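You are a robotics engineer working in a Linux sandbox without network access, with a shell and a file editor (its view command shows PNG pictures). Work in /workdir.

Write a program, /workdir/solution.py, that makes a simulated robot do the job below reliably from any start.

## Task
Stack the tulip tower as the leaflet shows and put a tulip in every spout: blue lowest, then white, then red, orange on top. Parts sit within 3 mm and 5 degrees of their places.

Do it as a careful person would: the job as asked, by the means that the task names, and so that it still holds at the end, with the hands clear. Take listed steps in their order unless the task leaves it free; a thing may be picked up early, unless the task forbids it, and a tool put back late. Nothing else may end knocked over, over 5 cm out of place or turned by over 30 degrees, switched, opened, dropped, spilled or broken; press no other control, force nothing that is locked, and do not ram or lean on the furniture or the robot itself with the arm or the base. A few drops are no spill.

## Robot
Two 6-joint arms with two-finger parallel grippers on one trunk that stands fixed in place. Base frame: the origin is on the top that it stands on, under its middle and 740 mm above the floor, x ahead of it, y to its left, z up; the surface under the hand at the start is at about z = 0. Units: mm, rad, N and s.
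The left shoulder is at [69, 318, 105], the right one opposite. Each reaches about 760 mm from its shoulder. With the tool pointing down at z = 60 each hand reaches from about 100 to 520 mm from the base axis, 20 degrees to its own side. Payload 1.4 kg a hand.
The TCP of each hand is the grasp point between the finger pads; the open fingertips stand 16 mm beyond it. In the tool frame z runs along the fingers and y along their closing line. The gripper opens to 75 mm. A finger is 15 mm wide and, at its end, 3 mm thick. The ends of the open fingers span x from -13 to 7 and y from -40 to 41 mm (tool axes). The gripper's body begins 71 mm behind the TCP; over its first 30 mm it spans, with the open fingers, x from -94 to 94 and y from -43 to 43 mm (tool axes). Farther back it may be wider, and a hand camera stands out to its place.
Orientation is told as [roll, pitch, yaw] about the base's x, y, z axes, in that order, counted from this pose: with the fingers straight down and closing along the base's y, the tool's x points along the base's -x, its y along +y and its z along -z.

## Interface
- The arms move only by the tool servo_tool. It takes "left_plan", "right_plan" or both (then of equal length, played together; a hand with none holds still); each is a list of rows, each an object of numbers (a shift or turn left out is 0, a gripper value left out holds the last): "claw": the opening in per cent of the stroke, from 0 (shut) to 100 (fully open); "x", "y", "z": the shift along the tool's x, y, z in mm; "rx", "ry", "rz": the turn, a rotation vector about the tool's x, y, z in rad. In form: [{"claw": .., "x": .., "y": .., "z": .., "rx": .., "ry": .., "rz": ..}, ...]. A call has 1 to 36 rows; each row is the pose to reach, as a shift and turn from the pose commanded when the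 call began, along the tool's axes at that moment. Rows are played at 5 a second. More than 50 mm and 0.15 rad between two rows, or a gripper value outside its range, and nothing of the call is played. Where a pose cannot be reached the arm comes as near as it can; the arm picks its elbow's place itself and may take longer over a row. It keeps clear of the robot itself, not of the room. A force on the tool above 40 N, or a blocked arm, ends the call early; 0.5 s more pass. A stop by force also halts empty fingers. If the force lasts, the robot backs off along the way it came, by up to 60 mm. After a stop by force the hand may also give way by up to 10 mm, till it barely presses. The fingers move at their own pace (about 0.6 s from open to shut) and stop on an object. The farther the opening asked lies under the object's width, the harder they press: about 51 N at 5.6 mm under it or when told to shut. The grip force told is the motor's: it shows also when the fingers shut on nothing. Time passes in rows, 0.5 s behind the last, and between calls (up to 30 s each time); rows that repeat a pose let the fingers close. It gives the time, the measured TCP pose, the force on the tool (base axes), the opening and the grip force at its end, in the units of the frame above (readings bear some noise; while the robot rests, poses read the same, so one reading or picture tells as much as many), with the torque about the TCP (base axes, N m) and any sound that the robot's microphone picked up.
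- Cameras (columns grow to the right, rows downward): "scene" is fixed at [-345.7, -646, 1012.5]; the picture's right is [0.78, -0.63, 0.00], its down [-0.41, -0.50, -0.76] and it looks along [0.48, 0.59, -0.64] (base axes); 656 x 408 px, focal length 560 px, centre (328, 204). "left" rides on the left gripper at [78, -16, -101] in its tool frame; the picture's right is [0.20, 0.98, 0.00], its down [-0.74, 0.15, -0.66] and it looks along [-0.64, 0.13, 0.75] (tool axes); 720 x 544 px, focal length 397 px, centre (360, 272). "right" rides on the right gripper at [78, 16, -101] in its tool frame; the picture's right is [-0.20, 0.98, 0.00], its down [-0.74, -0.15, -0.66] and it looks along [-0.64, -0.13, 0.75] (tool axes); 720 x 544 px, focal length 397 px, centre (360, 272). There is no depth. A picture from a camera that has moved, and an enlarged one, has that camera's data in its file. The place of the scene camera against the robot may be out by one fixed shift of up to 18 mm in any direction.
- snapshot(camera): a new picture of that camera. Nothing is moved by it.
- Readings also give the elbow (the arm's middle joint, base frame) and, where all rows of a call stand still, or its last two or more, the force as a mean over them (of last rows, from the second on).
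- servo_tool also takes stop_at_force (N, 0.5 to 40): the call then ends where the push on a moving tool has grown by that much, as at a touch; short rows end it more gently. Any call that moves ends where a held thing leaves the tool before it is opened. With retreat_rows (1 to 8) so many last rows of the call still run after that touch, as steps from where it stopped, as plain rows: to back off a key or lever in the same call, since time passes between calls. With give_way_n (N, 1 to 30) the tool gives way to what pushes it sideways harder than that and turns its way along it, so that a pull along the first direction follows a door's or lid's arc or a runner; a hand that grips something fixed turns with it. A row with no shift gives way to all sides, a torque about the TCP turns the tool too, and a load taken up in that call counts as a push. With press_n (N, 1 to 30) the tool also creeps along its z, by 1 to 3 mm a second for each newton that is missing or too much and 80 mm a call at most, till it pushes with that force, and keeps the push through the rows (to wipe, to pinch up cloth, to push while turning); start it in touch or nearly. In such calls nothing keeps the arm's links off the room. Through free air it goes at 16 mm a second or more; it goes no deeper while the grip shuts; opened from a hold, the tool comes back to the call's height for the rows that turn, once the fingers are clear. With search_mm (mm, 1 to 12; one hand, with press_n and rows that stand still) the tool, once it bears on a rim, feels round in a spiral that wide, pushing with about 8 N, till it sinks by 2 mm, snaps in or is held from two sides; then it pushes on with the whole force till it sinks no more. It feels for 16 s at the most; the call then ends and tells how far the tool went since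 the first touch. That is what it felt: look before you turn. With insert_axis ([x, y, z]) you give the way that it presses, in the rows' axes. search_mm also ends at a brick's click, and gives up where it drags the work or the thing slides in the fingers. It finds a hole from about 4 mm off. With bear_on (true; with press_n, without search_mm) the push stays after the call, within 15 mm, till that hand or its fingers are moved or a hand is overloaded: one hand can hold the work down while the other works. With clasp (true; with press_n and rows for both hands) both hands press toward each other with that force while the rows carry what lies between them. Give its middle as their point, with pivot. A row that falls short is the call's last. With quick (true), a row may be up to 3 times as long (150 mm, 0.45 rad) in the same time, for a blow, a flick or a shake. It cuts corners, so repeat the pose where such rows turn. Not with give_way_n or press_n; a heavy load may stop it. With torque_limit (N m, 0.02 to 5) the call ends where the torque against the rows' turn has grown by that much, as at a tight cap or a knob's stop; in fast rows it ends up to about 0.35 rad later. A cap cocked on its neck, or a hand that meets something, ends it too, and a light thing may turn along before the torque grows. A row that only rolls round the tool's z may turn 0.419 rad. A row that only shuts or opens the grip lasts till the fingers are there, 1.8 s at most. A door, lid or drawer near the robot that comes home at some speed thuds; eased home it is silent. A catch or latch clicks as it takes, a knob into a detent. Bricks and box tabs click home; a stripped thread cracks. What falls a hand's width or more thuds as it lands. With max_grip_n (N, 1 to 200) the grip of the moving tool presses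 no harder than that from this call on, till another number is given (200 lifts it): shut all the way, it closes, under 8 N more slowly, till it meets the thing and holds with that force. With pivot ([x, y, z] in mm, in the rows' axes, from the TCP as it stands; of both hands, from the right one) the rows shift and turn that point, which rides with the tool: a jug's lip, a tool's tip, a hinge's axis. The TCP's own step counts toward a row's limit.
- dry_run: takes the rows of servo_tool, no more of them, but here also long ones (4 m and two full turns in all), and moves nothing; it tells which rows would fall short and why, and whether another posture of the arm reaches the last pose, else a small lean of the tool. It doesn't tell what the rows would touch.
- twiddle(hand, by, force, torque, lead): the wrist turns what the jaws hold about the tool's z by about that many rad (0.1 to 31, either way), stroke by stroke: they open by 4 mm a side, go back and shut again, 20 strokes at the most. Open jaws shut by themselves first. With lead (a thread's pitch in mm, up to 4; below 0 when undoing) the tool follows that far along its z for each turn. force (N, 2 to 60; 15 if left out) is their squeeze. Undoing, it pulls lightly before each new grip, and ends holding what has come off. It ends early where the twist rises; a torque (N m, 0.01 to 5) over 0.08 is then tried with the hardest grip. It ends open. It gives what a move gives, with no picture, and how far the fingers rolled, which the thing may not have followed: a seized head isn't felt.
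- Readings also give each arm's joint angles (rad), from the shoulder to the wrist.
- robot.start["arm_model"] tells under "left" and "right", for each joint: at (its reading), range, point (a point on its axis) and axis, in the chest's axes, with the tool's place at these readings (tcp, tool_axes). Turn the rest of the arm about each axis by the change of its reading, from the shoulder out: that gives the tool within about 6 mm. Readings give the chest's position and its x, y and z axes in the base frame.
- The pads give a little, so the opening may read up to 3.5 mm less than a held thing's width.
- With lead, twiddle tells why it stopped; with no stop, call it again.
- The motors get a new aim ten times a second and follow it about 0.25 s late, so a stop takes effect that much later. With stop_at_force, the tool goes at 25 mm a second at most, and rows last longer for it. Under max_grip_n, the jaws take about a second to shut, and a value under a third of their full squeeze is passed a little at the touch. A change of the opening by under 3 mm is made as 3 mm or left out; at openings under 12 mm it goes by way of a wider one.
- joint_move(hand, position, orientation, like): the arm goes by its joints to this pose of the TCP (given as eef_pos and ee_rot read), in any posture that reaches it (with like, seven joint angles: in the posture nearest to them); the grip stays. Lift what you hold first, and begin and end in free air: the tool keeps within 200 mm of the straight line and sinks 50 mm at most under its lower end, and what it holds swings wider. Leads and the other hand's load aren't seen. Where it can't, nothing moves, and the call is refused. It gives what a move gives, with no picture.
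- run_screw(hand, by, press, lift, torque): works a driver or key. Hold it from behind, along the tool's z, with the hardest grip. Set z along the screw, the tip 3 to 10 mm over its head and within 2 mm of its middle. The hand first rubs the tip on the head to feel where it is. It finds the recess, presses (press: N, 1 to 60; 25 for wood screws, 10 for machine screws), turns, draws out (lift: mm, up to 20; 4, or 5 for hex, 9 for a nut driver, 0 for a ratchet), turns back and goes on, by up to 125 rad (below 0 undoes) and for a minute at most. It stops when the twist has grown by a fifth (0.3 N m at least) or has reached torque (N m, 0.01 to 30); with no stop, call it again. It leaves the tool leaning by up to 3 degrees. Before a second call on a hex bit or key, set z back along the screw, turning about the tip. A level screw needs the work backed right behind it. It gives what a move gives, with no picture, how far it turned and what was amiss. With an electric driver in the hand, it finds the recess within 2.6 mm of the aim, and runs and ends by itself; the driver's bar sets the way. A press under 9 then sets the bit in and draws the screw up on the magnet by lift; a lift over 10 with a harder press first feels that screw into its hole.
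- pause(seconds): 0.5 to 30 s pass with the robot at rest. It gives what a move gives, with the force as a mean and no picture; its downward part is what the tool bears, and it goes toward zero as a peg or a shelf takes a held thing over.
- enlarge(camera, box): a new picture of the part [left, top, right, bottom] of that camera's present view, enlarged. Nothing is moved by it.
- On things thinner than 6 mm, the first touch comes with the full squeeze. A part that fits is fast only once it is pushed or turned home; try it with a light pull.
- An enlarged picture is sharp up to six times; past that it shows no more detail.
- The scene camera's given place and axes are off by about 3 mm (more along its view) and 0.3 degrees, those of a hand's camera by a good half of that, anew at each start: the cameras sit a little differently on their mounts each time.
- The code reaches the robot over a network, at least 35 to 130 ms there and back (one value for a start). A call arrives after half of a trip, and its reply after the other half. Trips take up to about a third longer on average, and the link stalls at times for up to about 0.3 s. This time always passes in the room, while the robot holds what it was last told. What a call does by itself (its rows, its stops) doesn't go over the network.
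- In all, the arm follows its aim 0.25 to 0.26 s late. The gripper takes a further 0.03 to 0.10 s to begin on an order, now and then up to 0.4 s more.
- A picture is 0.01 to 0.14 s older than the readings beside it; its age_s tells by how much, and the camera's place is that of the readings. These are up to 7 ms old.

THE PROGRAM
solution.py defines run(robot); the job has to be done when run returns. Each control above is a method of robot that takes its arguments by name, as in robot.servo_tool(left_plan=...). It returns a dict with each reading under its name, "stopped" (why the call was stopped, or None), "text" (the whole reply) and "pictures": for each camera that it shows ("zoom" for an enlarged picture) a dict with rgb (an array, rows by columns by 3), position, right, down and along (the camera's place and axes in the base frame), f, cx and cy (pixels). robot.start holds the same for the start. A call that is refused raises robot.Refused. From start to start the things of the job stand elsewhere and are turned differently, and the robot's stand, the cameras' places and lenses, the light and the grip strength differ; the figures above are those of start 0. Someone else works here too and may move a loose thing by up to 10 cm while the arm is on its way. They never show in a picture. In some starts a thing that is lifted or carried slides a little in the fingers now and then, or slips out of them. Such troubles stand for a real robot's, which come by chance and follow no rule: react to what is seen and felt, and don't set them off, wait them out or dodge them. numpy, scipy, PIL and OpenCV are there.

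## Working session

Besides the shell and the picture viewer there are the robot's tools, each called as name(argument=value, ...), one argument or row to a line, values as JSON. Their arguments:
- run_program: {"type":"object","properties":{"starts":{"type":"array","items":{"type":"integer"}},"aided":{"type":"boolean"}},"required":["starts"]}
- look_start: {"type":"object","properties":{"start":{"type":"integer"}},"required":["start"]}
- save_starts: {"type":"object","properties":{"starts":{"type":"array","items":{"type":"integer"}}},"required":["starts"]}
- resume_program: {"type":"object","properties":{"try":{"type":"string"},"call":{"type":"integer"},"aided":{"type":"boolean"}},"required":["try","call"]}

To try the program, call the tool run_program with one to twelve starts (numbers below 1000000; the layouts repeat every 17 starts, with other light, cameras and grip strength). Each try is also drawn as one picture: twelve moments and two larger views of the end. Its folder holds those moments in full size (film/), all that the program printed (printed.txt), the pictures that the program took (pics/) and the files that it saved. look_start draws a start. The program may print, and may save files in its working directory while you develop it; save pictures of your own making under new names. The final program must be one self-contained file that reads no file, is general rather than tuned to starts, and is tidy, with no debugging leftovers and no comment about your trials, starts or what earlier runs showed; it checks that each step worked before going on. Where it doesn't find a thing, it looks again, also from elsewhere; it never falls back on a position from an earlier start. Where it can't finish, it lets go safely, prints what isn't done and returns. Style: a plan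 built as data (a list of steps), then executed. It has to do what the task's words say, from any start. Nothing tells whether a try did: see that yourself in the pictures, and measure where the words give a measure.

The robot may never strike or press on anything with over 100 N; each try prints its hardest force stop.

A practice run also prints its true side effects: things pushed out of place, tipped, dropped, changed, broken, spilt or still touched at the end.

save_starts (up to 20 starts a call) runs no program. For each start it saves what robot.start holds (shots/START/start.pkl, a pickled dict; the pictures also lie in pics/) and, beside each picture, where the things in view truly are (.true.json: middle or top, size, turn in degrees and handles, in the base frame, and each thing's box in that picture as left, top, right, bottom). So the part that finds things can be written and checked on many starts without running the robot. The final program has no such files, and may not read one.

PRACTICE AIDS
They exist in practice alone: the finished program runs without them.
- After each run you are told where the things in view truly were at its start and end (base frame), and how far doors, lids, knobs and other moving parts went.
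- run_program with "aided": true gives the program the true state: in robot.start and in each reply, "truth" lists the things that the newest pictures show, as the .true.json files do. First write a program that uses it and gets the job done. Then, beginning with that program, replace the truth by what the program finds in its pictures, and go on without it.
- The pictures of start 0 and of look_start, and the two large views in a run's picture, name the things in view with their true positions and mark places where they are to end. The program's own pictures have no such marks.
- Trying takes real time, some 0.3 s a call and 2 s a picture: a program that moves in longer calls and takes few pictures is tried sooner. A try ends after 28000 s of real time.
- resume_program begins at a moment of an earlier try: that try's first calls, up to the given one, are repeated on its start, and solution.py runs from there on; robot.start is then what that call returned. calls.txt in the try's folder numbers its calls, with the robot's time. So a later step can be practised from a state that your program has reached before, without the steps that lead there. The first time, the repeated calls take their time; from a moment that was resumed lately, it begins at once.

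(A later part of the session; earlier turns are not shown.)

View /workdir/runs/034_start280/film.png

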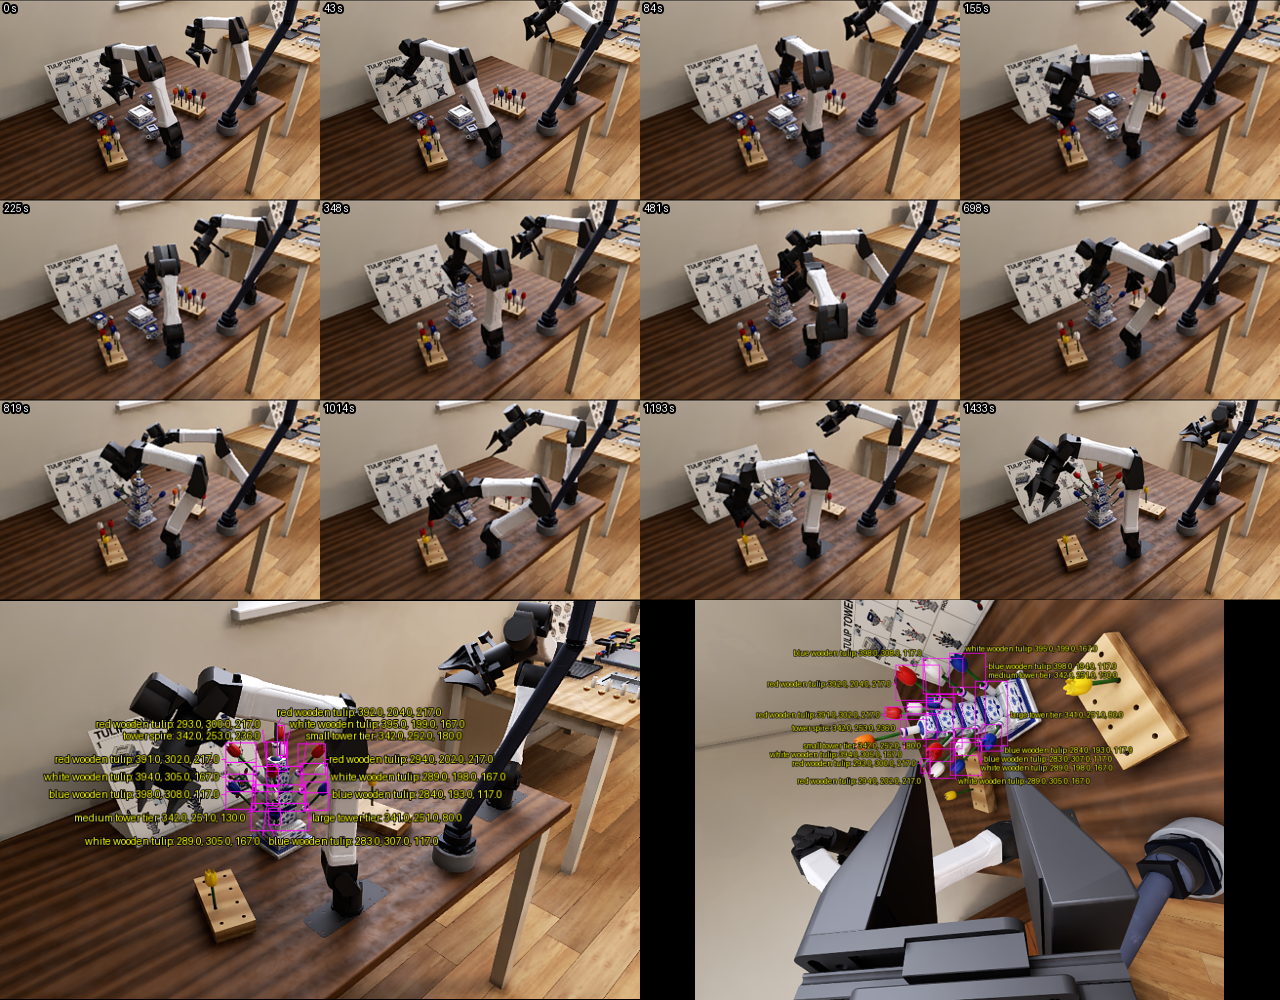

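View /workdir/runs/034_start280/pics/849_left.png

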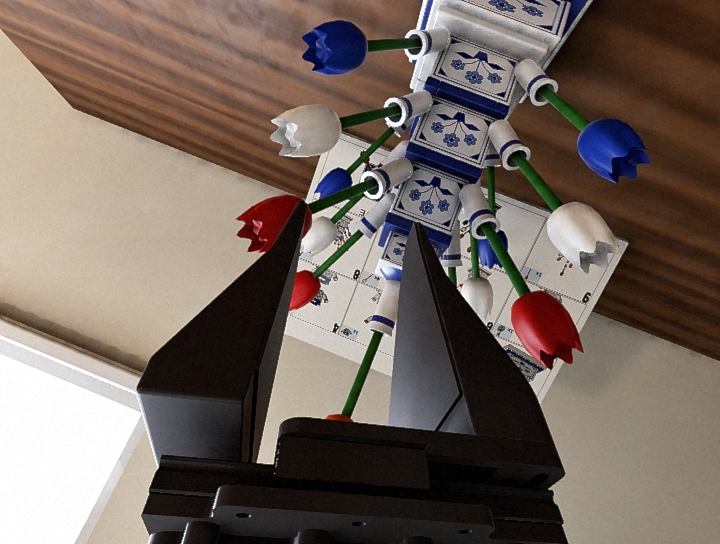

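run_program(
  starts=[291,292,293,294,295,296,297,298,299,300,301,302],
)

```text
start 291: the program ran to its end; ended at 293 s after 104 calls; force stops 0; side effects: none; picture: runs/035_start291/film.png
truly, at the start (base frame, mm): large tower tier middle [151.0, 444.0, 29.0], turned -150.0 degrees; medium tower tier middle [435.0, 570.0, 29.0], turned 47.0 degrees; small tower tier middle [438.0, 201.0, 29.0], turned -93.0 degrees; tower spire middle [383.0, -60.0, 35.0], turned -61.0 degrees; blue wooden tulip middle [183.0, 621.0, 66.0], turned -93.0 degrees; blue wooden tulip middle [263.0, 13.0, 66.0], turned -84.0 degrees; blue wooden tulip middle [273.0, 571.0, 66.0], turned -93.0 degrees; blue wooden tulip middle [222.0, -37.0, 66.0], turned -84.0 degrees; white wooden tulip middle [227.0, 573.0, 66.0], turned -93.0 degrees; white wooden tulip middle [171.0, 3.0, 66.0], turned -84.0 degrees; white wooden tulip middle [321.0, 615.0, 66.0], turned -93.0 degrees; white wooden tulip middle [313.0, -28.0, 66.0], turned -84.0 degrees; red wooden tulip middle [275.0, 617.0, 66.0], turned -93.0 degrees; red wooden tulip middle [171.0, -43.0, 66.0], turned -84.0 degrees; red wooden tulip middle [217.0, 8.0, 66.0], turned -84.0 degrees; orange wooden tulip middle [303.0, 18.0, 66.0], turned -84.0 degrees
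truly, at the end (base frame, mm): large tower tier middle [170.0, 459.0, 29.0], turned -155.0 degrees; medium tower tier middle [435.0, 570.0, 29.0], turned 47.0 degrees; small tower tier middle [438.0, 201.0, 29.0], turned -93.0 degrees; tower spire middle [383.0, -60.0, 35.0], turned -61.0 degrees; blue wooden tulip middle [183.0, 621.0, 66.0], turned -93.0 degrees; blue wooden tulip middle [263.0, 13.0, 66.0], turned -84.0 degrees; blue wooden tulip middle [273.0, 571.0, 66.0], turned -93.0 degrees; blue wooden tulip middle [222.0, -37.0, 66.0], turned -84.0 degrees; white wooden tulip middle [227.0, 573.0, 66.0], turned -93.0 degrees; white wooden tulip middle [171.0, 3.0, 66.0], turned -84.0 degrees; white wooden tulip middle [321.0, 615.0, 66.0], turned -93.0 degrees; white wooden tulip middle [313.0, -28.0, 66.0], turned -84.0 degrees; red wooden tulip middle [275.0, 617.0, 66.0], turned -93.0 degrees; red wooden tulip middle [171.0, -43.0, 66.0], turned -84.0 degrees; red wooden tulip middle [319.0, 569.0, 66.0], turned -93.0 degrees; red wooden tulip middle [217.0, 8.0, 66.0], turned -84.0 degrees
The large tier has slipped from the hand.
Trying again, as the left arm stopped: stopped in row 8 (left hand): the held thing left the tool; the commanded pose is now the measured one.
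Trying again, as no arm can bring the large tier to its place.
Trying again, as no arm can bring the large tier to its place.
Trying again, as no arm can bring the large tier to its place.
Trying again, as no arm can bring the large tier to its place.
Trying again, as no arm can bring the large tier to its place.
Trying again, as no arm can bring the large tier to its place.
Trying again, as no arm can bring the large tier to its place.
Trying again, as no arm can bring the large tier to its place.
Trying again, as no arm can bring the large tier to its place.
Not done: large tier in every top of the plinth.
Not done: medium tier in every top of the large tier.
Not done: small tier in every top of the medium tier.
Not done: spire in every top of the small tier.
Not done: blue tulip in every spout of the large tier.
Not done: white tulip in every spout of the medium tier.
Not done: red tulip in every spout of the small tier.
Not done: orange tulip in every spout of the spire.

start 292: the program ran to its end; ended at 1189 s after 663 calls; force stops 0; side effects: none; picture: runs/035_start292/film.png
truly, at the start (base frame, mm): large tower tier middle [140.0, -95.0, 29.0], turned -122.0 degrees; medium tower tier middle [328.0, 232.0, 29.0], turned 179.0 degrees; small tower tier middle [136.0, 143.0, 29.0], turned 65.0 degrees; tower spire middle [502.0, 113.0, 35.0], turned -123.0 degrees; blue wooden tulip middle [280.0, 400.0, 66.0], turned -78.0 degrees; blue wooden tulip middle [368.0, -307.0, 66.0], turned -119.0 degrees; blue wooden tulip middle [379.0, 374.0, 66.0], turned -78.0 degrees; blue wooden tulip middle [305.0, -325.0, 66.0], turned -119.0 degrees; white wooden tulip middle [334.0, 365.0, 66.0], turned -78.0 degrees; white wooden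 tulip middle [287.0, -263.0, 66.0], turned -119.0 degrees; white wooden tulip middle [415.0, 429.0, 66.0], turned -78.0 degrees; white wooden tulip middle [386.0, -370.0, 66.0], turned -119.0 degrees; red wooden tulip middle [370.0, 420.0, 66.0], turned -78.0 degrees; red wooden tulip middle [261.0, -300.0, 66.0], turned -119.0 degrees; red wooden tulip middle [424.0, 384.0, 66.0], turned -78.0 degrees; red wooden tulip middle [328.0, -285.0, 66.0], turned -119.0 degrees
truly, at the end (base frame, mm): large tower tier middle [341.0, 50.0, 80.0], turned -90.0 degrees; medium tower tier middle [342.0, 50.0, 130.0], turned 180.0 degrees; small tower tier middle [342.0, 50.0, 180.0], turned 89.0 degrees; tower spire middle [343.0, 49.0, 236.0], turned -91.0 degrees; blue wooden tulip middle [284.0, 107.0, 118.0], turned -136.0 degrees; blue wooden tulip middle [283.0, -7.0, 117.0], turned -35.0 degrees; blue wooden tulip middle [398.0, 107.0, 117.0], turned -88.0 degrees; blue wooden tulip middle [398.0, -7.0, 117.0], turned -88.0 degrees; white wooden tulip middle [289.0, 103.0, 167.0], turned -70.0 degrees; white wooden tulip middle [395.0, -3.0, 167.0], turned -83.0 degrees; white wooden tulip middle [394.0, 103.0, 167.0], turned -87.0 degrees; white wooden tulip middle [288.0, -3.0, 167.0], turned -3.0 degrees; red wooden tulip middle [294.0, 99.0, 217.0], turned -136.0 degrees; red wooden tulip middle [293.0, 1.0, 217.0], turned -54.0 degrees; red wooden tulip middle [392.0, 98.0, 217.0], turned -174.0 degrees; red wooden tulip middle [391.0, 0.0, 217.0], turned -84.0 degrees
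The tower is stacked, with a tulip in every spout.

start 293: the simulator could not run this start; take another

start 294: the simulator could not run this start; take another

start 295: the program ran to its end; ended at 1198 s after 637 calls; force stops 0; side effects: none; picture: runs/035_start295/film.png
truly, at the start (base frame, mm): large tower tier middle [172.0, 170.0, 29.0], turned -77.0 degrees; medium tower tier middle [445.0, 408.0, 29.0], turned -77.0 degrees; small tower tier middle [386.0, 622.0, 29.0], turned -52.0 degrees; tower spire middle [219.0, 18.0, 35.0], turned -69.0 degrees; blue wooden tulip middle [161.0, 449.0, 66.0], turned -76.0 degrees; blue wooden tulip middle [426.0, -148.0, 66.0], turned -88.0 degrees; blue wooden tulip middle [262.0, 426.0, 66.0], turned -76.0 degrees; blue wooden tulip middle [382.0, -196.0, 66.0], turned -88.0 degrees; white wooden tulip middle [217.0, 415.0, 66.0], turned -76.0 degrees; white wooden tulip middle [334.0, -152.0, 66.0], turned -88.0 degrees; white wooden tulip middle [295.0, 482.0, 66.0], turned -76.0 degrees; white wooden tulip middle [474.0, -192.0, 66.0], turned -88.0 degrees; red wooden tulip middle [251.0, 471.0, 66.0], turned -76.0 degrees; red wooden tulip middle [331.0, -198.0, 66.0], turned -88.0 degrees; red wooden tulip middle [306.0, 437.0, 66.0], turned -76.0 degrees; red wooden tulip middle [380.0, -150.0, 66.0], turned -88.0 degrees
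truly, at the end (base frame, mm): large tower tier middle [340.0, 149.0, 80.0], turned -90.0 degrees; medium tower tier middle [340.0, 149.0, 130.0], turned -91.0 degrees; small tower tier middle [340.0, 149.0, 180.0], turned -90.0 degrees; tower spire middle [340.0, 148.0, 236.0], turned 0.0 degrees; blue wooden tulip middle [283.0, 206.0, 117.0], turned -109.0 degrees; blue wooden tulip middle [397.0, 92.0, 117.0], turned -84.0 degrees; blue wooden tulip middle [397.0, 207.0, 117.0], turned -88.0 degrees; blue wooden tulip middle [283.0, 92.0, 117.0], turned -27.0 degrees; white wooden tulip middle [394.0, 202.0, 167.0], turned -131.0 degrees; white wooden tulip middle [393.0, 96.0, 167.0], turned 2.0 degrees; white wooden tulip middle [288.0, 203.0, 167.0], turned -130.0 degrees; white wooden tulip middle [287.0, 97.0, 167.0], turned -34.0 degrees; red wooden tulip middle [291.0, 198.0, 217.0], turned -116.0 degrees; red wooden tulip middle [390.0, 100.0, 217.0], turned -41.0 degrees; red wooden tulip middle [389.0, 198.0, 217.0], turned -92.0 degrees; red wooden tulip middle [291.0, 100.0, 217.0], turned -44.0 degrees
The tower is stacked, with a tulip in every spout.

start 296: the program ran to its end; ended at 1302 s after 696 calls; force stops 0; side effects: none; picture: runs/035_start296/film.png
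truly, at the start (base frame, mm): large tower tier middle [193.0, 143.0, 29.0], turned -20.0 degrees; medium tower tier middle [229.0, 457.0, 29.0], turned 39.0 degrees; small tower tier middle [114.0, 457.0, 31.0], turned -137.0 degrees; tower spire middle [122.0, -141.0, 35.0], turned -133.0 degrees; blue wooden tulip middle [129.0, 626.0, 66.0], turned -97.0 degrees; blue wooden tulip middle [306.0, 10.0, 66.0], turned -91.0 degrees; blue wooden tulip middle [214.0, 569.0, 66.0], turned -97.0 degrees; blue wooden tulip middle [259.0, -35.0, 66.0], turned -91.0 degrees; white wooden tulip middle [169.0, 575.0, 66.0], turned -97.0 degrees; white wooden tulip middle [214.0, 12.0, 66.0], turned -91.0 degrees; white wooden tulip middle [266.0, 609.0, 66.0], turned -97.0 degrees; white wooden tulip middle [351.0, -36.0, 66.0], turned -91.0 degrees; red wooden tulip middle [220.0, 615.0, 66.0], turned -97.0 degrees; red wooden tulip middle [208.0, -34.0, 66.0], turned -91.0 degrees; red wooden tulip middle [260.0, 563.0, 66.0], turned -97.0 degrees; red wooden tulip middle [260.0, 11.0, 66.0], turned -91.0 degrees
truly, at the end (base frame, mm): large tower tier middle [240.0, 300.0, 80.0], turned 1.0 degrees; medium tower tier middle [239.0, 301.0, 130.0], turned 1.0 degrees; small tower tier middle [239.0, 301.0, 180.0], turned -89.0 degrees; tower spire middle [238.0, 300.0, 236.0], turned -89.0 degrees; blue wooden tulip middle [182.0, 357.0, 117.0], turned -6.0 degrees; blue wooden tulip middle [297.0, 244.0, 117.0], turned -124.0 degrees; blue wooden tulip middle [296.0, 359.0, 117.0], turned -173.0 degrees; blue wooden tulip middle [184.0, 243.0, 118.0], turned -15.0 degrees; white wooden tulip middle [186.0, 353.0, 167.0], turned -124.0 degrees; white wooden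 tulip middle [293.0, 248.0, 167.0], turned -106.0 degrees; white wooden tulip middle [291.0, 355.0, 167.0], turned -173.0 degrees; white wooden tulip middle [187.0, 246.0, 167.0], turned -87.0 degrees; red wooden tulip middle [287.0, 351.0, 217.0], turned -129.0 degrees; red wooden tulip middle [191.0, 251.0, 217.0], turned -55.0 degrees; red wooden tulip middle [189.0, 349.0, 217.0], turned -114.0 degrees; red wooden tulip middle [289.0, 253.0, 217.0], turned -87.0 degrees
Trying again, as the left arm stopped: it fell short.
The tower is stacked, with a tulip in every spout.

start 297: the program ran to its end; ended at 449 s after 178 calls; force stops 0; side effects: none; picture: runs/035_start297/film.png
truly, at the start (base frame, mm): large tower tier middle [414.0, 108.0, 29.0], turned 171.0 degrees; medium tower tier middle [441.0, 420.0, 29.0], turned -82.0 degrees; small tower tier middle [198.0, 298.0, 29.0], turned 164.0 degrees; blue wooden tulip middle [175.0, 540.0, 66.0], turned -109.0 degrees; blue wooden tulip middle [256.0, 45.0, 66.0], turned -79.0 degrees; blue wooden tulip middle [247.0, 467.0, 66.0], turned -109.0 degrees; blue wooden tulip middle [220.0, -9.0, 66.0], turned -79.0 degrees; white wooden tulip middle [203.0, 482.0, 66.0], turned -109.0 degrees; white wooden tulip middle [165.0, 27.0, 66.0], turned -79.0 degrees; white wooden tulip middle [305.0, 496.0, 66.0], turned -109.0 degrees; white wooden tulip middle [310.0, 9.0, 66.0], turned -79.0 degrees; red wooden tulip middle [262.0, 510.0, 66.0], turned -109.0 degrees; red wooden tulip middle [170.0, -19.0, 66.0], turned -79.0 degrees; red wooden tulip middle [291.0, 452.0, 66.0], turned -109.0 degrees; red wooden tulip middle [211.0, 36.0, 66.0], turned -79.0 degrees; orange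 wooden tulip middle [296.0, 54.0, 66.0], turned -79.0 degrees
truly, at the end (base frame, mm): large tower tier middle [339.0, 251.0, 80.0], turned 180.0 degrees; medium tower tier middle [338.0, 251.0, 130.0], turned -90.0 degrees; small tower tier middle [338.0, 251.0, 180.0], turned 90.0 degrees; tower spire middle [172.0, 197.0, 35.0], turned -1.0 degrees; blue wooden tulip middle [175.0, 540.0, 66.0], turned -109.0 degrees; blue wooden tulip middle [256.0, 45.0, 66.0], turned -79.0 degrees; blue wooden tulip middle [247.0, 467.0, 66.0], turned -109.0 degrees; blue wooden tulip middle [220.0, -9.0, 66.0], turned -79.0 degrees; white wooden tulip middle [203.0, 482.0, 66.0], turned -109.0 degrees; white wooden tulip middle [305.0, 496.0, 66.0], turned -109.0 degrees; white wooden tulip middle [310.0, 9.0, 66.0], turned -79.0 degrees; red wooden tulip middle [262.0, 510.0, 66.0], turned -109.0 degrees; red wooden tulip middle [291.0, 452.0, 66.0], turned -109.0 degrees; red wooden tulip middle [211.0, 36.0, 66.0], turned -79.0 degrees; orange wooden tulip middle [296.0, 54.0, 66.0], turned -79.0 degrees; yellow wooden tulip middle [265.0, 0.0, 66.0], turned -79.0 degrees
Trying again, as no arm can bring the spire to its place.
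Trying again, as no arm can bring the spire to its place.
Trying again, as no arm can bring the spire to its place.
Trying again, as no arm can bring the spire to its place.
Trying again, as no arm can bring the spire to its place.
Trying again, as no arm can bring the spire to its place.
Trying again, as no arm can bring the spire to its place.
Trying again, as no arm can bring the spire to its place.
Trying again, as no arm can bring the spire to its place.
Trying again, as no arm can bring the spire to its place.
Not done: spire in every top of the small tier.
Not done: blue tulip in every spout of the large tier.
Not done: white tulip in every spout of the medium tier.
Not done: red tulip in every spout of the small tier.
Not done: orange tulip in every spout of the spire.

start 298: the simulator could not run this start; take another

start 299: the simulator could not run this start; take another

start 300: the program ran to its end; ended at 1244 s after 663 calls; force stops 0; side effects: none; picture: runs/035_start300/film.png
truly, at the start (base frame, mm): large tower tier middle [183.0, -41.0, 29.0], turned -93.0 degrees; medium tower tier middle [339.0, 197.0, 29.0], turned 2.0 degrees; small tower tier middle [163.0, 119.0, 29.0], turned -69.0 degrees; tower spire middle [457.0, -58.0, 35.0], turned 78.0 degrees; blue wooden tulip middle [323.0, 407.0, 66.0], turned -85.0 degrees; blue wooden tulip middle [457.0, -225.0, 66.0], turned -121.0 degrees; blue wooden tulip middle [419.0, 369.0, 66.0], turned -85.0 degrees; blue wooden tulip middle [389.0, -238.0, 66.0], turned -122.0 degrees; white wooden tulip middle [373.0, 365.0, 66.0], turned -85.0 degrees; white wooden tulip middle [378.0, -178.0, 66.0], turned -121.0 degrees; white wooden tulip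 middle [461.0, 419.0, 66.0], turned -85.0 degrees; white wooden tulip middle [473.0, -288.0, 66.0], turned -121.0 degrees; red wooden tulip middle [415.0, 415.0, 66.0], turned -85.0 degrees; red wooden tulip middle [350.0, -215.0, 66.0], turned -121.0 degrees; red wooden tulip middle [465.0, 373.0, 66.0], turned -85.0 degrees; red wooden tulip middle [418.0, -202.0, 66.0], turned -121.0 degrees
truly, at the end (base frame, mm): large tower tier middle [340.0, 51.0, 80.0], turned 0.0 degrees; medium tower tier middle [341.0, 51.0, 130.0], turned 0.0 degrees; small tower tier middle [342.0, 51.0, 180.0], turned -90.0 degrees; tower spire middle [342.0, 51.0, 236.0], turned 180.0 degrees; blue wooden tulip middle [284.0, 108.0, 118.0], turned -137.0 degrees; blue wooden tulip middle [284.0, -7.0, 117.0], turned -27.0 degrees; blue wooden tulip middle [398.0, 107.0, 117.0], turned -97.0 degrees; blue wooden tulip middle [397.0, -7.0, 117.0], turned -93.0 degrees; white wooden tulip middle [289.0, 105.0, 167.0], turned -93.0 degrees; white wooden tulip middle [288.0, -2.0, 167.0], turned -110.0 degrees; white wooden tulip middle [395.0, 104.0, 167.0], turned -63.0 degrees; white wooden tulip middle [394.0, -2.0, 167.0], turned -121.0 degrees; red wooden tulip middle [293.0, 100.0, 217.0], turned -146.0 degrees; red wooden tulip middle [293.0, 2.0, 217.0], turned -88.0 degrees; red wooden tulip middle [391.0, 100.0, 217.0], turned -109.0 degrees; red wooden tulip middle [391.0, 2.0, 217.0], turned -70.0 degrees
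The tower is stacked, with a tulip in every spout.

start 301: the program ran to its end; ended at 1331 s after 695 calls; force stops 0; side effects: none; picture: runs/035_start301/film.png
truly, at the start (base frame, mm): large tower tier middle [191.0, 144.0, 29.0], turned 2.0 degrees; medium tower tier middle [487.0, 447.0, 29.0], turned -9.0 degrees; small tower tier middle [500.0, 298.0, 29.0], turned 61.0 degrees; tower spire middle [265.0, 40.0, 35.0], turned 154.0 degrees; blue wooden tulip middle [167.0, 450.0, 66.0], turned -74.0 degrees; blue wooden tulip middle [308.0, -125.0, 66.0], turned -99.0 degrees; blue wooden tulip middle [268.0, 431.0, 66.0], turned -74.0 degrees; blue wooden tulip middle [255.0, -163.0, 66.0], turned -99.0 degrees; white wooden tulip middle [224.0, 418.0, 66.0], turned -74.0 degrees; white wooden tulip middle [217.0, -110.0, 66.0], turned -99.0 degrees; white wooden tulip middle [299.0, 488.0, 66.0], turned -74.0 degrees; white wooden tulip middle [346.0, -177.0, 66.0], turned -99.0 degrees; red wooden tulip middle [255.0, 475.0, 66.0], turned -74.0 degrees; red wooden tulip middle [205.0, -155.0, 66.0], turned -99.0 degrees; red wooden tulip middle [312.0, 444.0, 66.0], turned -74.0 degrees; red wooden tulip middle [263.0, -117.0, 66.0], turned -99.0 degrees
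truly, at the end (base frame, mm): large tower tier middle [340.0, 200.0, 80.0], turned 0.0 degrees; medium tower tier middle [339.0, 201.0, 130.0], turned 0.0 degrees; small tower tier middle [340.0, 201.0, 180.0], turned 90.0 degrees; tower spire middle [340.0, 200.0, 236.0], turned -180.0 degrees; blue wooden tulip middle [283.0, 258.0, 117.0], turned -92.0 degrees; blue wooden tulip middle [397.0, 257.0, 117.0], turned -2.0 degrees; blue wooden tulip middle [282.0, 144.0, 117.0], turned 178.0 degrees; blue wooden tulip middle [397.0, 144.0, 118.0], turned -67.0 degrees; white wooden tulip middle [392.0, 254.0, 167.0], turned -164.0 degrees; white wooden tulip middle [392.0, 148.0, 167.0], turned -124.0 degrees; white wooden tulip middle [286.0, 254.0, 167.0], turned -92.0 degrees; white wooden tulip middle [287.0, 147.0, 167.0], turned -27.0 degrees; red wooden tulip middle [291.0, 250.0, 217.0], turned -96.0 degrees; red wooden tulip middle [291.0, 152.0, 217.0], turned -62.0 degrees; red wooden tulip middle [388.0, 250.0, 217.0], turned -110.0 degrees; red wooden tulip middle [389.0, 152.0, 217.0], turned -91.0 degrees
Trying again, as the medium tier is not where it was.
The tower is stacked, with a tulip in every spout.

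start 302: the simulator could not run this start; take another
```

View /workdir/runs/035_start291/film.png

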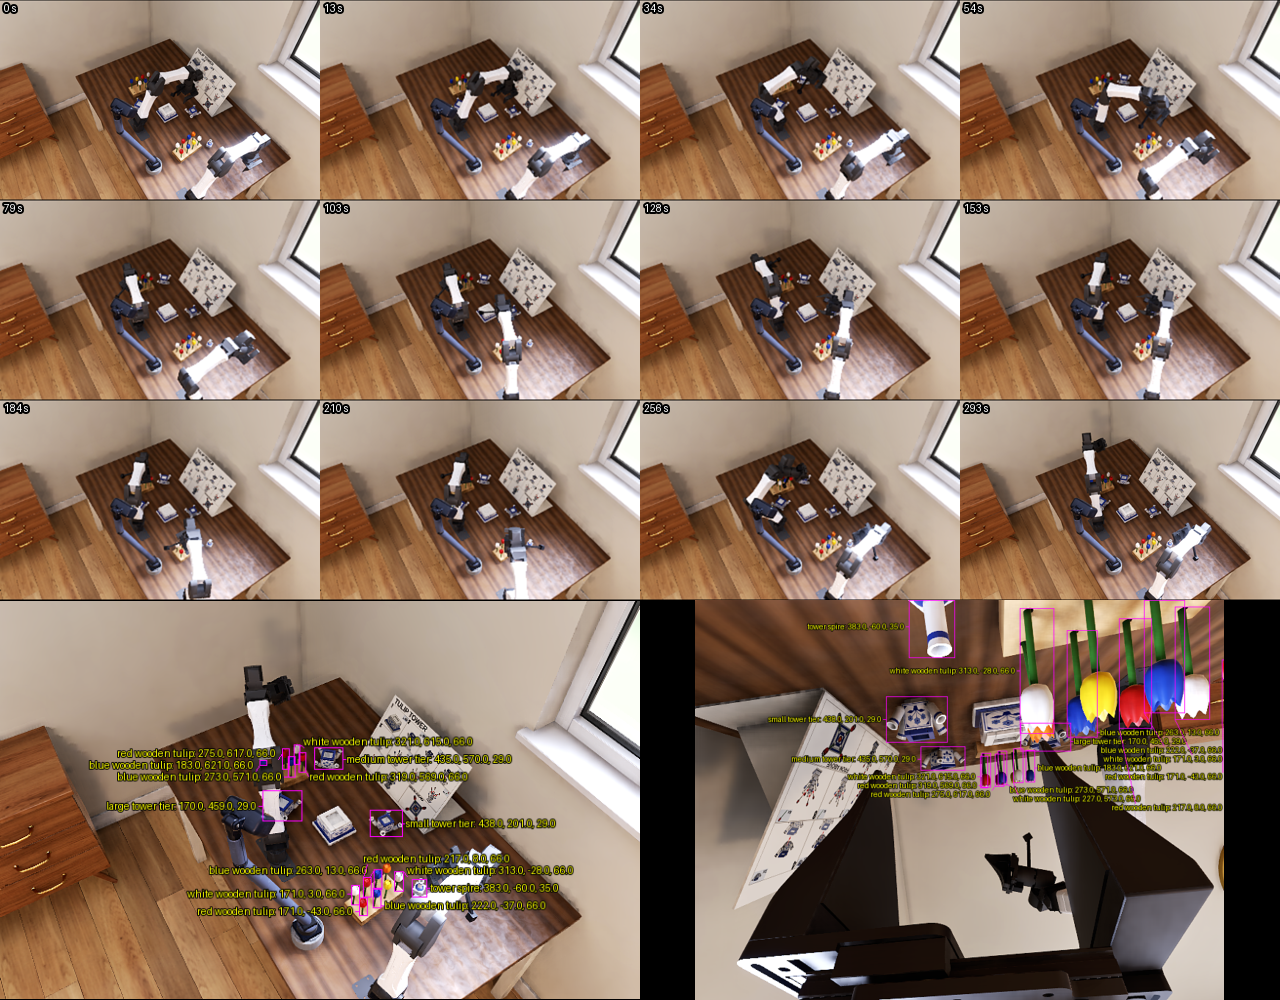

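View /workdir/runs/035_start297/film.png

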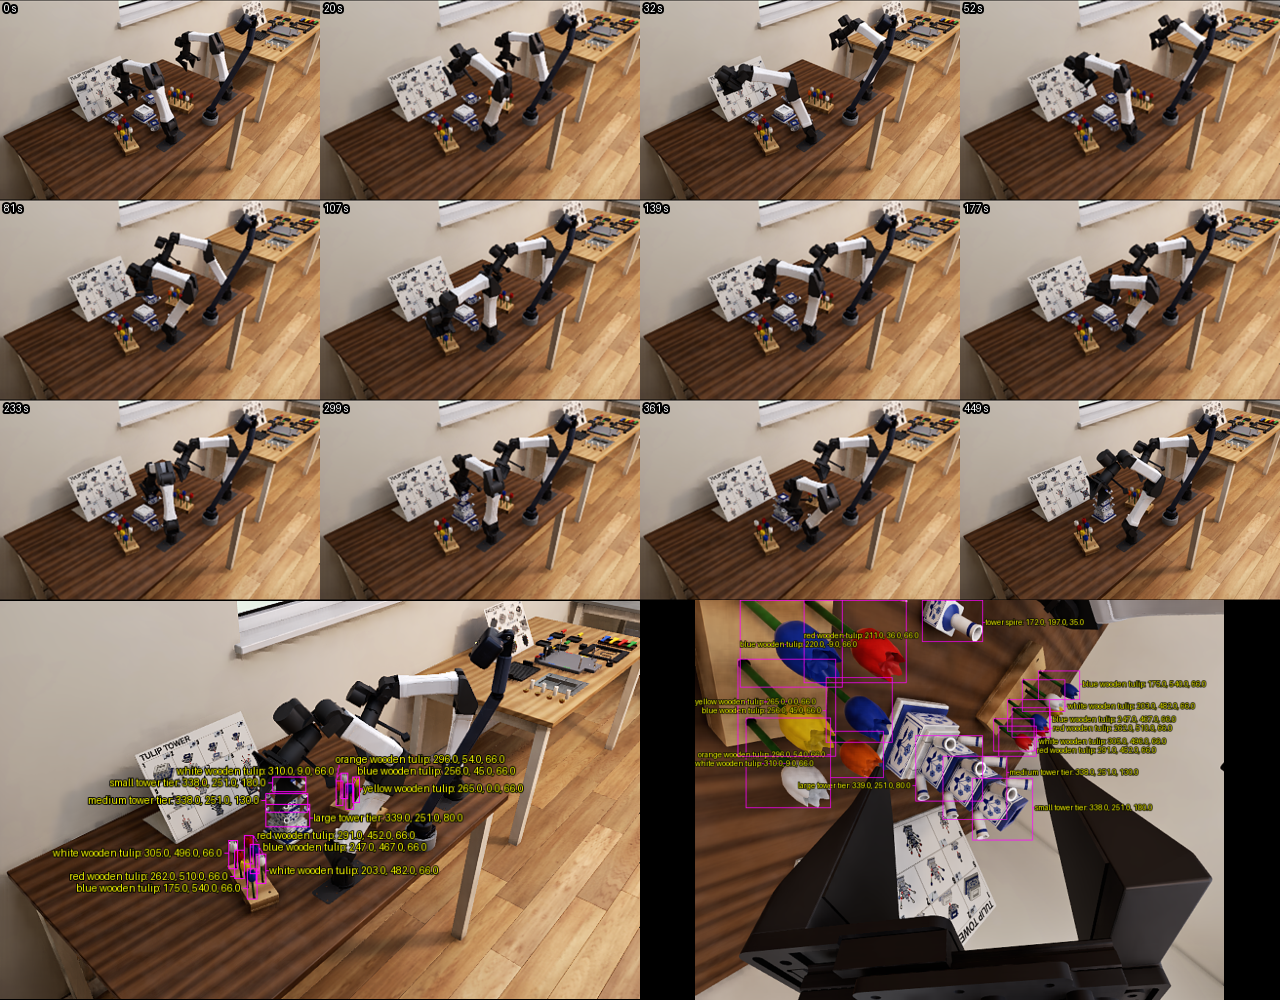

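```bash
cd /workdir/dev; ls; cat mk.sh; wc -l p*_*.py; grep -n "no arm can bring" p*_*.py
```

```text
acc.py
acc2.py
acc3.py
cal0.py
cal1.py
cal2.py
cal3.py
cal4.py
cases.py
cs.py
drv.py
drv2.py
drv3.py
dv.py
e1.py
ed.py
ends.py
err0.pkl
err1.py
err17.pkl
err2.py
err3.py
f1.py
f2.py
f3.py
f4.py
f5.py
f6.py
f6r.py
f7.py
f8.py
g1.py
g2.py
g3.py
g4.py
g5.py
g6.py
g7.py
g8.py
h1.py
h2.py
h3.py
hue.py
hue2.py
hue3.py
k1.py
k2.py
k3.py
k4.py
k5.py
k6.py
k7.py
k8.py
kin0.py
mk.sh
p1_geometry.py
p2_shapes.py
p3_parts.py
p4_vision.py
p4b_finding.py
p5_kinematics.py
p6_arm.py
p7_paths.py
p8_bench.py
p9_grasps.py
p9b_handling.py
p9c_plan.py
par.pkl
pl.py
r1.py
r2.py
rp.py
s1.py
s2.py
s3.py
s4.py
t1.py
t10.py
t11.py
t12.py
t13.py
t14.py
t2.py
t3.py
t4.py
t5.py
t6.py
t7.py
t8.py
t9.py
w.py
x1.py
x2.py
x3.py
x4.py
x5.py
x6.py
x7.py
x8.py
z_dev.py
#!/bin/bash
# usage: mk.sh [extra files]  -> /workdir/solution.py
cd /workdir/dev
cat $(ls p[0-9]*_*.py | tr _ ! | LC_ALL=C sort | tr ! _) "$@" > /workdir/solution.py
python -m py_compile /workdir/solution.py && wc -l /workdir/solution.py
   102 p1_geometry.py
   172 p2_shapes.py
   159 p3_parts.py
   360 p4_vision.py
   128 p4b_finding.py
   106 p5_kinematics.py
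   244 p6_arm.py
   109 p7_paths.py
   342 p8_bench.py
   170 p9_grasps.py
   270 p9b_handling.py
   149 p9c_plan.py
  2311 total
p9_grasps.py:170:        raise Trouble(f"no arm can bring the {things[0].kind.name} to its place")
```

```bash
cd /workdir/dev; cat p9_grasps.py p7_paths.py p5_kinematics.py
```

```text
# ---------------------------------------------------------------- choosing arms, grips and places

CLEAR, DETOUR = 20.0, 200.0


@dataclass
class Access:
    """How a hand takes a thing or leaves it: the thing's turn about its axis, the grip, and the way back (tool axes).

    Its postures are those at the thing, with the thing lifted clear, and with the empty hand drawn back.
    """
    arm: Arm
    cost: float
    turn: np.ndarray = None
    grip: np.ndarray = None
    back: np.ndarray = None
    postures: np.ndarray = None


@dataclass
class Place:
    """A seat on a parent, or a pose on the table."""
    parent: Thing
    seat: np.ndarray

    @property
    def pose(self):
        return self.parent.pose @ self.seat if self.parent else self.seat

    @property
    def up(self):
        """The way out of it."""
        return self.pose[:3, 2] if self.parent else EZ

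    def entry(self, kind):
        """How deep a kind goes into it."""
        if not self.parent:
            return 0.0
        return HOLE_DEPTH if self.parent.kind is HOLDER else kind.entry

    def mouth(self, kind):
        """The point to watch while a thing goes in."""
        return self.pose[:3, 3] + self.up * (self.entry(kind) + 25)

    @property
    def hover(self):
        """How far the empty hand stands back from it."""
        return 45.0 if self.parent else 80.0


def strain(space, tools, reserve):
    """The postures for tool poses, and how awkward they are; the reserve (0 to 1) is kept from stops and obstacles."""
    arm = space.arm
    angles = arm.solve(tools, 0.04 * reserve)
    costs, able = np.full(len(angles), np.inf), ~np.isnan(angles[:, 0])
    if able.any():
        rows = angles[able]
        gaps = space.clearance(rows, 16)
        sore = 8 * sum(np.exp(-(travel(rows, posture) / 100) ** 2) for posture in arm.sore) ** 3
        costs[able] = (np.where(gaps > 3 * reserve, ((16 - gaps) / 4.5) ** 2, np.inf) + (rows[:, 4] / 0.9) ** 2
                       + (rows[:, 5] / 1.3) ** 2 + (np.maximum(0.22 - arm.leeway(rows), 0) / 0.055) ** 2 + sore)
    return angles, costs


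def accesses(space, kind, where, grips, reserve):
    """For each grip, the best access to a thing at a place."""
    turns = spin(EZ * np.arange(kind.turns)[:, None] * 2 * np.pi / kind.turns)
    tools = where.pose @ turns @ np.array([grip for grip, _ in grips])[:, None]
    tried = ~np.isnan(space.arm.solve(tools, 0.04 * reserve)[:, 0]).reshape(len(grips), -1)
    tried &= np.cumsum(tried, 1) % (tried.sum(1, keepdims=True) // 25 + 1) == 0
    first, found = np.full(tried.shape, np.inf), [Access(space.arm, np.inf)] * len(grips)
    if tried.any():
        first[tried] = strain(space, tools[tried], reserve)[1]
    g, t = np.nonzero(np.isfinite(first) & (first <= np.sort(first)[:, :7].max(1, keepdims=True)))
    if len(g):
        tools = tools[g, t]
        fingers = tools[:, :3, 2]
        up = np.broadcast_to(where.up, fingers.shape)
        rise, backs = up * (where.entry(kind) + CLEAR), [unit(up - fingers), -fingers, up]
        shifts = [rise * share for share in (0, 0.5, 1)]
        shifts += [back * where.hover * share for back in backs for share in (0.35, 0.7, 1)]
        angles, costs = strain(space, frame(np.array(shifts)) @ tools, reserve)
        angles, costs = angles.reshape(len(shifts), -1, 6), costs.reshape(-1, 3, len(g)).max(1)
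        for b, k in np.ndindex(len(backs), len(g)):
            grip, cost = grips[g[k]]
            cost += max(costs[0, k], costs[1 + b, k]) + 0.4 * b
            if cost < found[g[k]].cost:
                found[g[k]] = Access(space.arm, cost, turns[t[k]], grip, where.hover * backs[b][k] @ tools[k, :3, :3],
                                     angles[[0, 2, 5 + 3 * b], k])
    return found


def cheapest(takes, gives):
    """The cost and the pair of accesses of the best move, from lists that agree in their arms and grips."""
    return min(((take.cost + give.cost, take, give) for take, give in zip(takes, gives)), key=lambda row: row[0])


class Planner:
    """Finds which arm takes which thing where, straight or by way of a place between.

    It may plan for a later time, when some things will be at foreseen poses.
    """

    def __init__(self, bench, foreseen=()):
        self.bench, self.foreseen = bench, dict(foreseen)

    def options(self, thing, where=None, holder=None):
        """The accesses to a thing at its place or another: with all arms and grips, or as an arm now holds it."""
        kind, where = thing.kind, where or Place(thing.parent, thing.local)
        obstacles = self.bench.scenery([thing, *self.foreseen])
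        obstacles += [(other.shape, pose) for other, pose in self.foreseen.items()]
        arms, grips = ([holder], [(inv(thing.local), 0)]) if holder else (self.bench.arms, kind.grips)
        return [access for arm in arms
                for access in accesses(Space(arm, obstacles, kind.opening), kind, where, grips, 0 if holder else 1)]

    def free_places(self, parent, seat):
        taken = [thing.seat for thing in self.bench.things if thing.parent is parent]
        return [Place(parent, pose) for pose in parent.kind.seats[seat] if not any(pose is other for other in taken)]

    def stopovers(self, thing):
        """Sets of places where a thing can wait, the better set first: empty holes for a tulip, and the bare table."""
        bench, shape = self.bench, thing.shape
        if thing.kind.is_tulip:
            yield [hole for holder in bench.all(HOLDER) for hole in self.free_places(holder, "hole")]
        for room in (40, 15):
            spots = bench.rng.uniform((140, -450, 0), (520, 620, 0), (300, 3))
            room += shape.reach
            spots = spots[Solids(bench.scenery([thing])).distance(spots + 20 * EZ, np.full(len(spots), room)) >= room]
            yield [Place(None, frame(spot, rot(EZ * bench.rng.uniform(0, 2 * np.pi))) @ thing.kind.rests[0])
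                   for spot in spots[:50]]

    def choose(self, things, places, holder=None):
        """The thing to take next, how to take and to leave it, and where. The hardest straight move comes first."""
        takes = [[Access(holder, 0)] if holder else self.options(thing) for thing in things]
        gives = [self.options(things[0], goal, holder) for goal in places]
        costs = np.array([[min(cheapest(take, give)[0], DETOUR) for give in gives] for take in takes])
        straight = [(t, p) for t, p in zip(*linear_sum_assignment(costs)) if costs[t, p] < DETOUR]
        if not straight:
            return self.detour(things, places, self, holder)
        t, p = max(straight, key=lambda pair: cheapest(takes[pair[0]], gives[pair[1]])[2].cost)
        return things[t], *cheapest(takes[t], gives[p])[1:], places[p]

    def shelve(self, holder):
        """The same for setting down what an arm holds at any stopover."""
        for stops in self.stopovers(holder.load):
            moves = [(holder.load, Access(holder, 0), *self.options(holder.load, stop, holder), stop) for stop in stops]
            if any(move[2].cost < np.inf for move in moves):
                return min(moves, key=lambda move: move[2].cost)
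        raise Trouble(f"there is no place to set down the {holder.load.kind.name}")

    def detour(self, things, places, later, holder=None):
        """The same for a move to a stopover, from which a later planner can go on to one of the places."""
        takes = [[Access(holder, 0)] if holder else self.options(thing) for thing in things]
        onward = [later.options(things[0], goal) for goal in places]
        for stops in self.stopovers(things[0]):
            detours = [(np.inf,)]
            for stop in stops:
                there = later.options(things[0], stop)
                rest = min(cheapest(there, give)[0] for give in onward)
                if rest < np.inf:
                    there = self.options(things[0], stop, holder)
                    for thing, take in zip(things, takes):
                        cost, first, second = cheapest(take, there)
                        detours.append((cost + rest, thing, first, second, stop))
            best = min(detours, key=lambda detour: detour[0])
            if best[0] < np.inf:
                return best[1:]
        raise Trouble(f"no arm can bring the {things[0].kind.name} to its place")


# ---------------------------------------------------------------- clearance and paths

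LEVERS = np.array([380, 400, 330, 240, 190, 110.0])
WORK_AREA = np.array([(-260, -700, 0), (740, 800, 900)])
ROOM, CRUISE, ARM_GAP = 26.0, 138.0, 25.0
GAZE = rot(EX * 17 * DEG)[:, 2]


def travel(a, b):
    """About how far the hand's parts go between two sets of angles."""
    return norm((a - b) * LEVERS)


class Space:
    """The clearance of one arm, with its fingers at an opening and perhaps a load, from obstacles and the other arm."""

    def __init__(self, arm, obstacles, opening, load=None, partner=()):
        self.arm, self.solids, self.partner = arm, Solids(obstacles), Solids(partner)
        jaw = frame(EY * opening / 2)
        carried = [(HANDS[arm.side], np.eye(4), 2), (FINGER, jaw, 0), (FINGER, MIRRORED @ jaw, 0)]
        carried += [(*load, 0)] if load else []
        self.beads = {link: shape.beads + (0, 0, 0, 4) for link, shape in LINKS.items()}
        self.beads[1] = self.beads[1][self.beads[1][:, 2] > 180]
        self.beads[6] = np.concatenate([np.c_[place(pose, shape.beads[:, :3]), shape.beads[:, 3] + spare]
                                        for shape, pose, spare in carried])
        self.radii = np.concatenate([beads[:, 3] for beads in self.beads.values()])

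    def points(self, angles, beads=None):
        frames = self.arm.frames(angles)
        return np.concatenate([rows[:, :3] @ frames[:, link, :3, :3].transpose(0, 2, 1) + frames[:, link, None, :3, 3]
                               for link, rows in (beads or self.beads).items()], 1)

    def height(self, angles):
        return (self.points(angles)[..., 2] - self.radii).min(1)

    def clearance(self, angles, most=60.0):
        points = self.points(angles)
        flat, most = points.reshape(-1, 3), np.tile(self.radii + most, len(points))
        gaps = np.minimum(self.solids.distance(flat, most), self.partner.distance(flat, most + ARM_GAP) - ARM_GAP)
        inside = np.minimum(points - WORK_AREA[0], WORK_AREA[1] - points).min(2)
        gaps = np.minimum(gaps.reshape(len(points), -1), inside)
        upper, hand = self.points(angles, {1: LINKS[1].beads}), points[:, -len(self.beads[6]):]
        own = norm(hand[:, :, None] - upper[:, None]) - self.beads[6][:, 3:] - LINKS[1].beads[:, 3]
        return np.minimum((gaps - self.radii).min(1), own.min((1, 2)))

    def routes(self, start, goal, rng):
        """Corners of clear paths above all loose things. It asks less near ends that are tight or low."""
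        ends, spare = np.array([start, goal]), self.arm.spare
        given, heights = self.clearance(ends), self.height(ends) - 8
        given = np.minimum(0.7 * given, given - 1.5)

        def roomy(rows, room):
            away = travel(rows[:, None], ends)
            high = self.height(rows) >= np.minimum(CRUISE + spare, np.min(heights + 0.2 * away, 1))
            needed = np.minimum(room + spare, np.min(given + 0.15 * away, 1))
            return high & (self.clearance(rows, room + spare + 1) >= needed) & (self.arm.leeway(rows) > -0.02)

        for room, count in ((ROOM, 0), (ROOM, 50), (0.7 * ROOM, 120), (0.4 * ROOM, 250)):
            nodes = start + (goal - start) * rng.choice([0, 0, 0.3, 0.5, 0.7, 1, 1], (count, 1))
            nodes += (rng.normal(size=(count, 6)) + (0, -1, 0, 0, 0, 0)) * rng.uniform(15, 130, (count, 1)) / LEVERS
            nodes = nodes[self.arm.leeway(nodes) > 0.03]
            nodes = np.r_[ends, nodes[roomy(nodes, room)] if len(nodes) else nodes]
            costs, checked = travel(nodes[:, None], nodes) + 60, set()
            for _ in range(1 + count):
                before = csgraph.dijkstra(costs, indices=1, return_predecessors=True)[1]
                if before[0] < 0:
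                    break
                corners = [0]
                while corners[-1] != 1:
                    corners.append(before[corners[-1]])
                for a, b in zip(corners, corners[1:]):
                    if (a, b) not in checked:
                        if not roomy(np.linspace(nodes[a], nodes[b], int(costs[a, b] / 22) + 2), room).all():
                            costs[a, b] = costs[b, a] = 0
                            break
                        checked.add((a, b))
                else:
                    yield nodes[corners]
                    break

    def pace(self, corners):
        """Rows along the corners: slow near them and near obstacles."""
        rows = []
        for start, end in zip(corners, corners[1:]):
            length = travel(start, end)
            marks = np.linspace(0, length, int(length / 25) + 2)
            gaps = self.clearance(np.linspace(start, end, len(marks)))
            done = 0.0
            while done < length:
                ease = 8 + 0.7 * min(done, length - done)
                done = min(length, done + np.clip(min(ease, 1.2 * np.interp(done + 10, marks, gaps)), 8, 45))
                rows.append(start + (end - start) * done / length)
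        return np.array(rows or corners[-1:])


def airy_postures(arm, rng):
    """Many postures by chance, with the hand well above the table."""
    angles = rng.uniform((-1.9, -1.1, -1.1, -0.6, -1.15, -1.6), (1.9, 1.0, 1.2, 1.5, 1.15, 1.6), (20000, 6))
    tools = arm.frames(angles)[:, 6]
    inside = np.all((tools[:, :3, 3] > (40, -640, 160)) & (tools[:, :3, 3] < (600, 740, 520)), 1)
    return angles[inside & (tools[:, 2, 2] < 0.1) & (arm.leeway(angles) > 0.08)]


def facing(arm, postures, target, count):
    """So many of the postures as have a target nearest to the middle of the camera's free view."""
    sights = (inv(arm.frames(postures)[:, 6] @ arm.camera.local) @ np.r_[target, 1])[:, :3]
    return postures[np.argsort(angle_between(sights, GAZE) + (norm(sights) < 190))[:count]]


# ---------------------------------------------------------------- the arms' build

SIDES = {"left": 1, "right": -1}
JOINTS = [0, 1, 3, 4, 5, 6]
SHOULDER = np.array([60, 300, 105.0])
UPPER_ARM, FOREARM, WRIST = 264.0, np.array([245, 0, 60.0]), 74.0
LINK_STEPS = np.array([(0, 0, 0), (20, 0, 0), (0, 0, UPPER_ARM), FOREARM, (WRIST, 0, 0), (0, 0, 0)])
LINK_AXES = [2, 1, 1, 1, 2, 0]
TOOL = frame((166.3, 0, -44), rot(EY * np.pi / 2))
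JOINT_ZERO = np.array([0, 0, np.pi / 2, 0, np.pi / 2, 0])


def joint_signs(side):
    """From the joint readings to angles about the links' own axes."""
    return np.array([-side, 1, 1, 1, side, -side])


def link_frames(side, angles):
    """For rows of six angles: the frames of the six links, and that of the tool."""
    angles = np.atleast_2d(angles)
    pose, frames = frame(SHOULDER * [1, side, 1]), []
    for k, axis in enumerate(LINK_AXES):
        i, j = (axis + 1) % 3, (axis + 2) % 3
        step = np.tile(frame(LINK_STEPS[k]), (len(angles), 1, 1))
        step[:, i, i] = step[:, j, j] = np.cos(angles[:, k])
        step[:, j, i], step[:, i, j] = np.sin(angles[:, k]), -np.sin(angles[:, k])
        pose = pose @ step
        frames.append(pose)
    return np.stack(frames + [pose @ TOOL], 1)


def link_angles(side, poses):
    """The elbow-up angles for rows of tool poses; NaN where out of reach."""
    wrist = np.reshape(poses, (-1, 4, 4)) @ inv(TOOL)
    x, y, z = (wrist[:, :3, 3] - SHOULDER * [1, side, 1]).T
    swing = np.arctan2(y, x)
    turn = rot(-swing[:, None] * EZ) @ wrist[:, :3, :3]
    pitch, yaw = np.arctan2(-turn[:, 2, 0], turn[:, 0, 0]), np.arcsin(np.clip(turn[:, 1, 0], -1, 1))
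    roll = np.arctan2(-turn[:, 1, 2], turn[:, 1, 1])
    out, up = np.hypot(x, y) - LINK_STEPS[1, 0] - WRIST * np.cos(pitch), z + WRIST * np.sin(pitch)
    length = norm(FOREARM)
    cos = (out ** 2 + up ** 2 - UPPER_ARM ** 2 - length ** 2) / (2 * UPPER_ARM * length)
    bend = np.arccos(np.where(abs(cos) <= 1, cos, np.nan))
    shoulder = np.arctan2(out, up) - np.arctan2(length * np.sin(bend), UPPER_ARM + length * np.cos(bend))
    elbow = bend + np.arctan2(FOREARM[2], FOREARM[0]) - np.pi / 2
    return np.stack([swing, shoulder, elbow, pitch - shoulder - elbow, yaw, roll], 1)


def plain_shape(boxes=(), rods=()):
    """A dark shape from boxes (low, high) and rods (start, end, radius); the rods are its beads."""
    shape = Shape()
    for low, high in boxes:
        shape.box(low, high, BLACK, bevel=None)
    for start, end, radius in rods:
        length = norm(np.subtract(end, start))
        shape.lathe(along(start, np.subtract(end, start)), [(-0.5 * radius, radius, BLACK),
                                                            (length + 0.5 * radius, radius, BLACK)], outlined=False)
        shape.string(start, end, radius * 1.08)
    return shape


def finger_shape():
    """One finger, its pad at y = 0 and its back toward +y."""
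    shape = Shape()
    rows = [(16, -4, 2.5), (-17, -35, 7), (-36, -53, 14.5), (-52, -80, 21), (-56, -94, 21), (-68, -94, 21)]
    for pair in zip(rows, rows[1:]):
        shape.hull([(x, y, z) for z, back, thick in pair for x in (back, 7) for y in (0, thick)], BLACK)
    heights, backs, thicks = np.array(rows[::-1]).T
    for z in (14, 7, -1, -10, -20, -32, -45, -58):
        back, radius = np.interp(z, heights, backs), np.interp(z, heights, thicks) / 2
        shape.string((back + radius, radius, z), (7 - radius, radius, z), radius, max(2.2 * radius, 8))
    return shape.done()


def hand_shape(side):
    camera = np.array([88, -17 * side, -110])
    shape = plain_shape([((-94, -40, -88), (8, 40, -66)), (camera - (13, 13, 14), camera + (13, 13, 14))],
                        [((-43, 0, -104), (-43, 0, -175), 29), ((-18, -4 * side, -122), (72, -14 * side, -114), 5)])
    for y in (-28, -9, 9, 28):
        shape.string((-82, y, -77), (-4, y, -77), 14, 20)
    shape.string((-80, 0, -98), (-80, 0, -98), 18)
    shape.string(camera, camera, 17)
    return shape.done()


FINGER, MIRRORED = finger_shape(), np.diag([1.0, -1, 1, 1])
HANDS = {side: hand_shape(side) for side in SIDES.values()}
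LINKS = {1: plain_shape(rods=[((0, 0, 70), (0, 0, 215), 36), ((0, -34, 264), (0, 34, 264), 38)]).done(),
         2: plain_shape(rods=[((10, -22, 10), (60, -22, 60), 27), ((10, 22, 10), (60, 22, 60), 27),
                              ((80, 0, 58), (225, 0, 60), 35)]).done(),
         3: plain_shape(rods=[((0, 0, 0), (45, 0, 10), 36), ((74, 0, 35), (74, 0, 72), 31)]).done()}
PEDESTAL = plain_shape([((-42, -100, -105), (36, 100, -101))])
PEDESTAL.lathe(np.eye(4), [(*row, BLACK) for row in ((-105, 42), (-42, 42), (-22, 60), (20, 60), (45, 45))],
               outlined=False)
PEDESTAL.done()
MAST = plain_shape(rods=[((0, 0, 0), (0, 0, 35), 46), ((-14, 0, 60), (-162, 0, 534), 24),
                         ((-162, 0, 534), (-162, 0, 740), 28)]).done()


def arm_shapes(side, frames, gap):
    """The arm's shapes at their poses, for one row of link frames."""
    tool = frames[6]
    return ([(shape, frames[link]) for link, shape in LINKS.items()] + [(HANDS[side], tool)]
            + [(FINGER, tool @ frame(EY * gap / 2)), (FINGER, tool @ MIRRORED @ frame(EY * gap / 2))])
```

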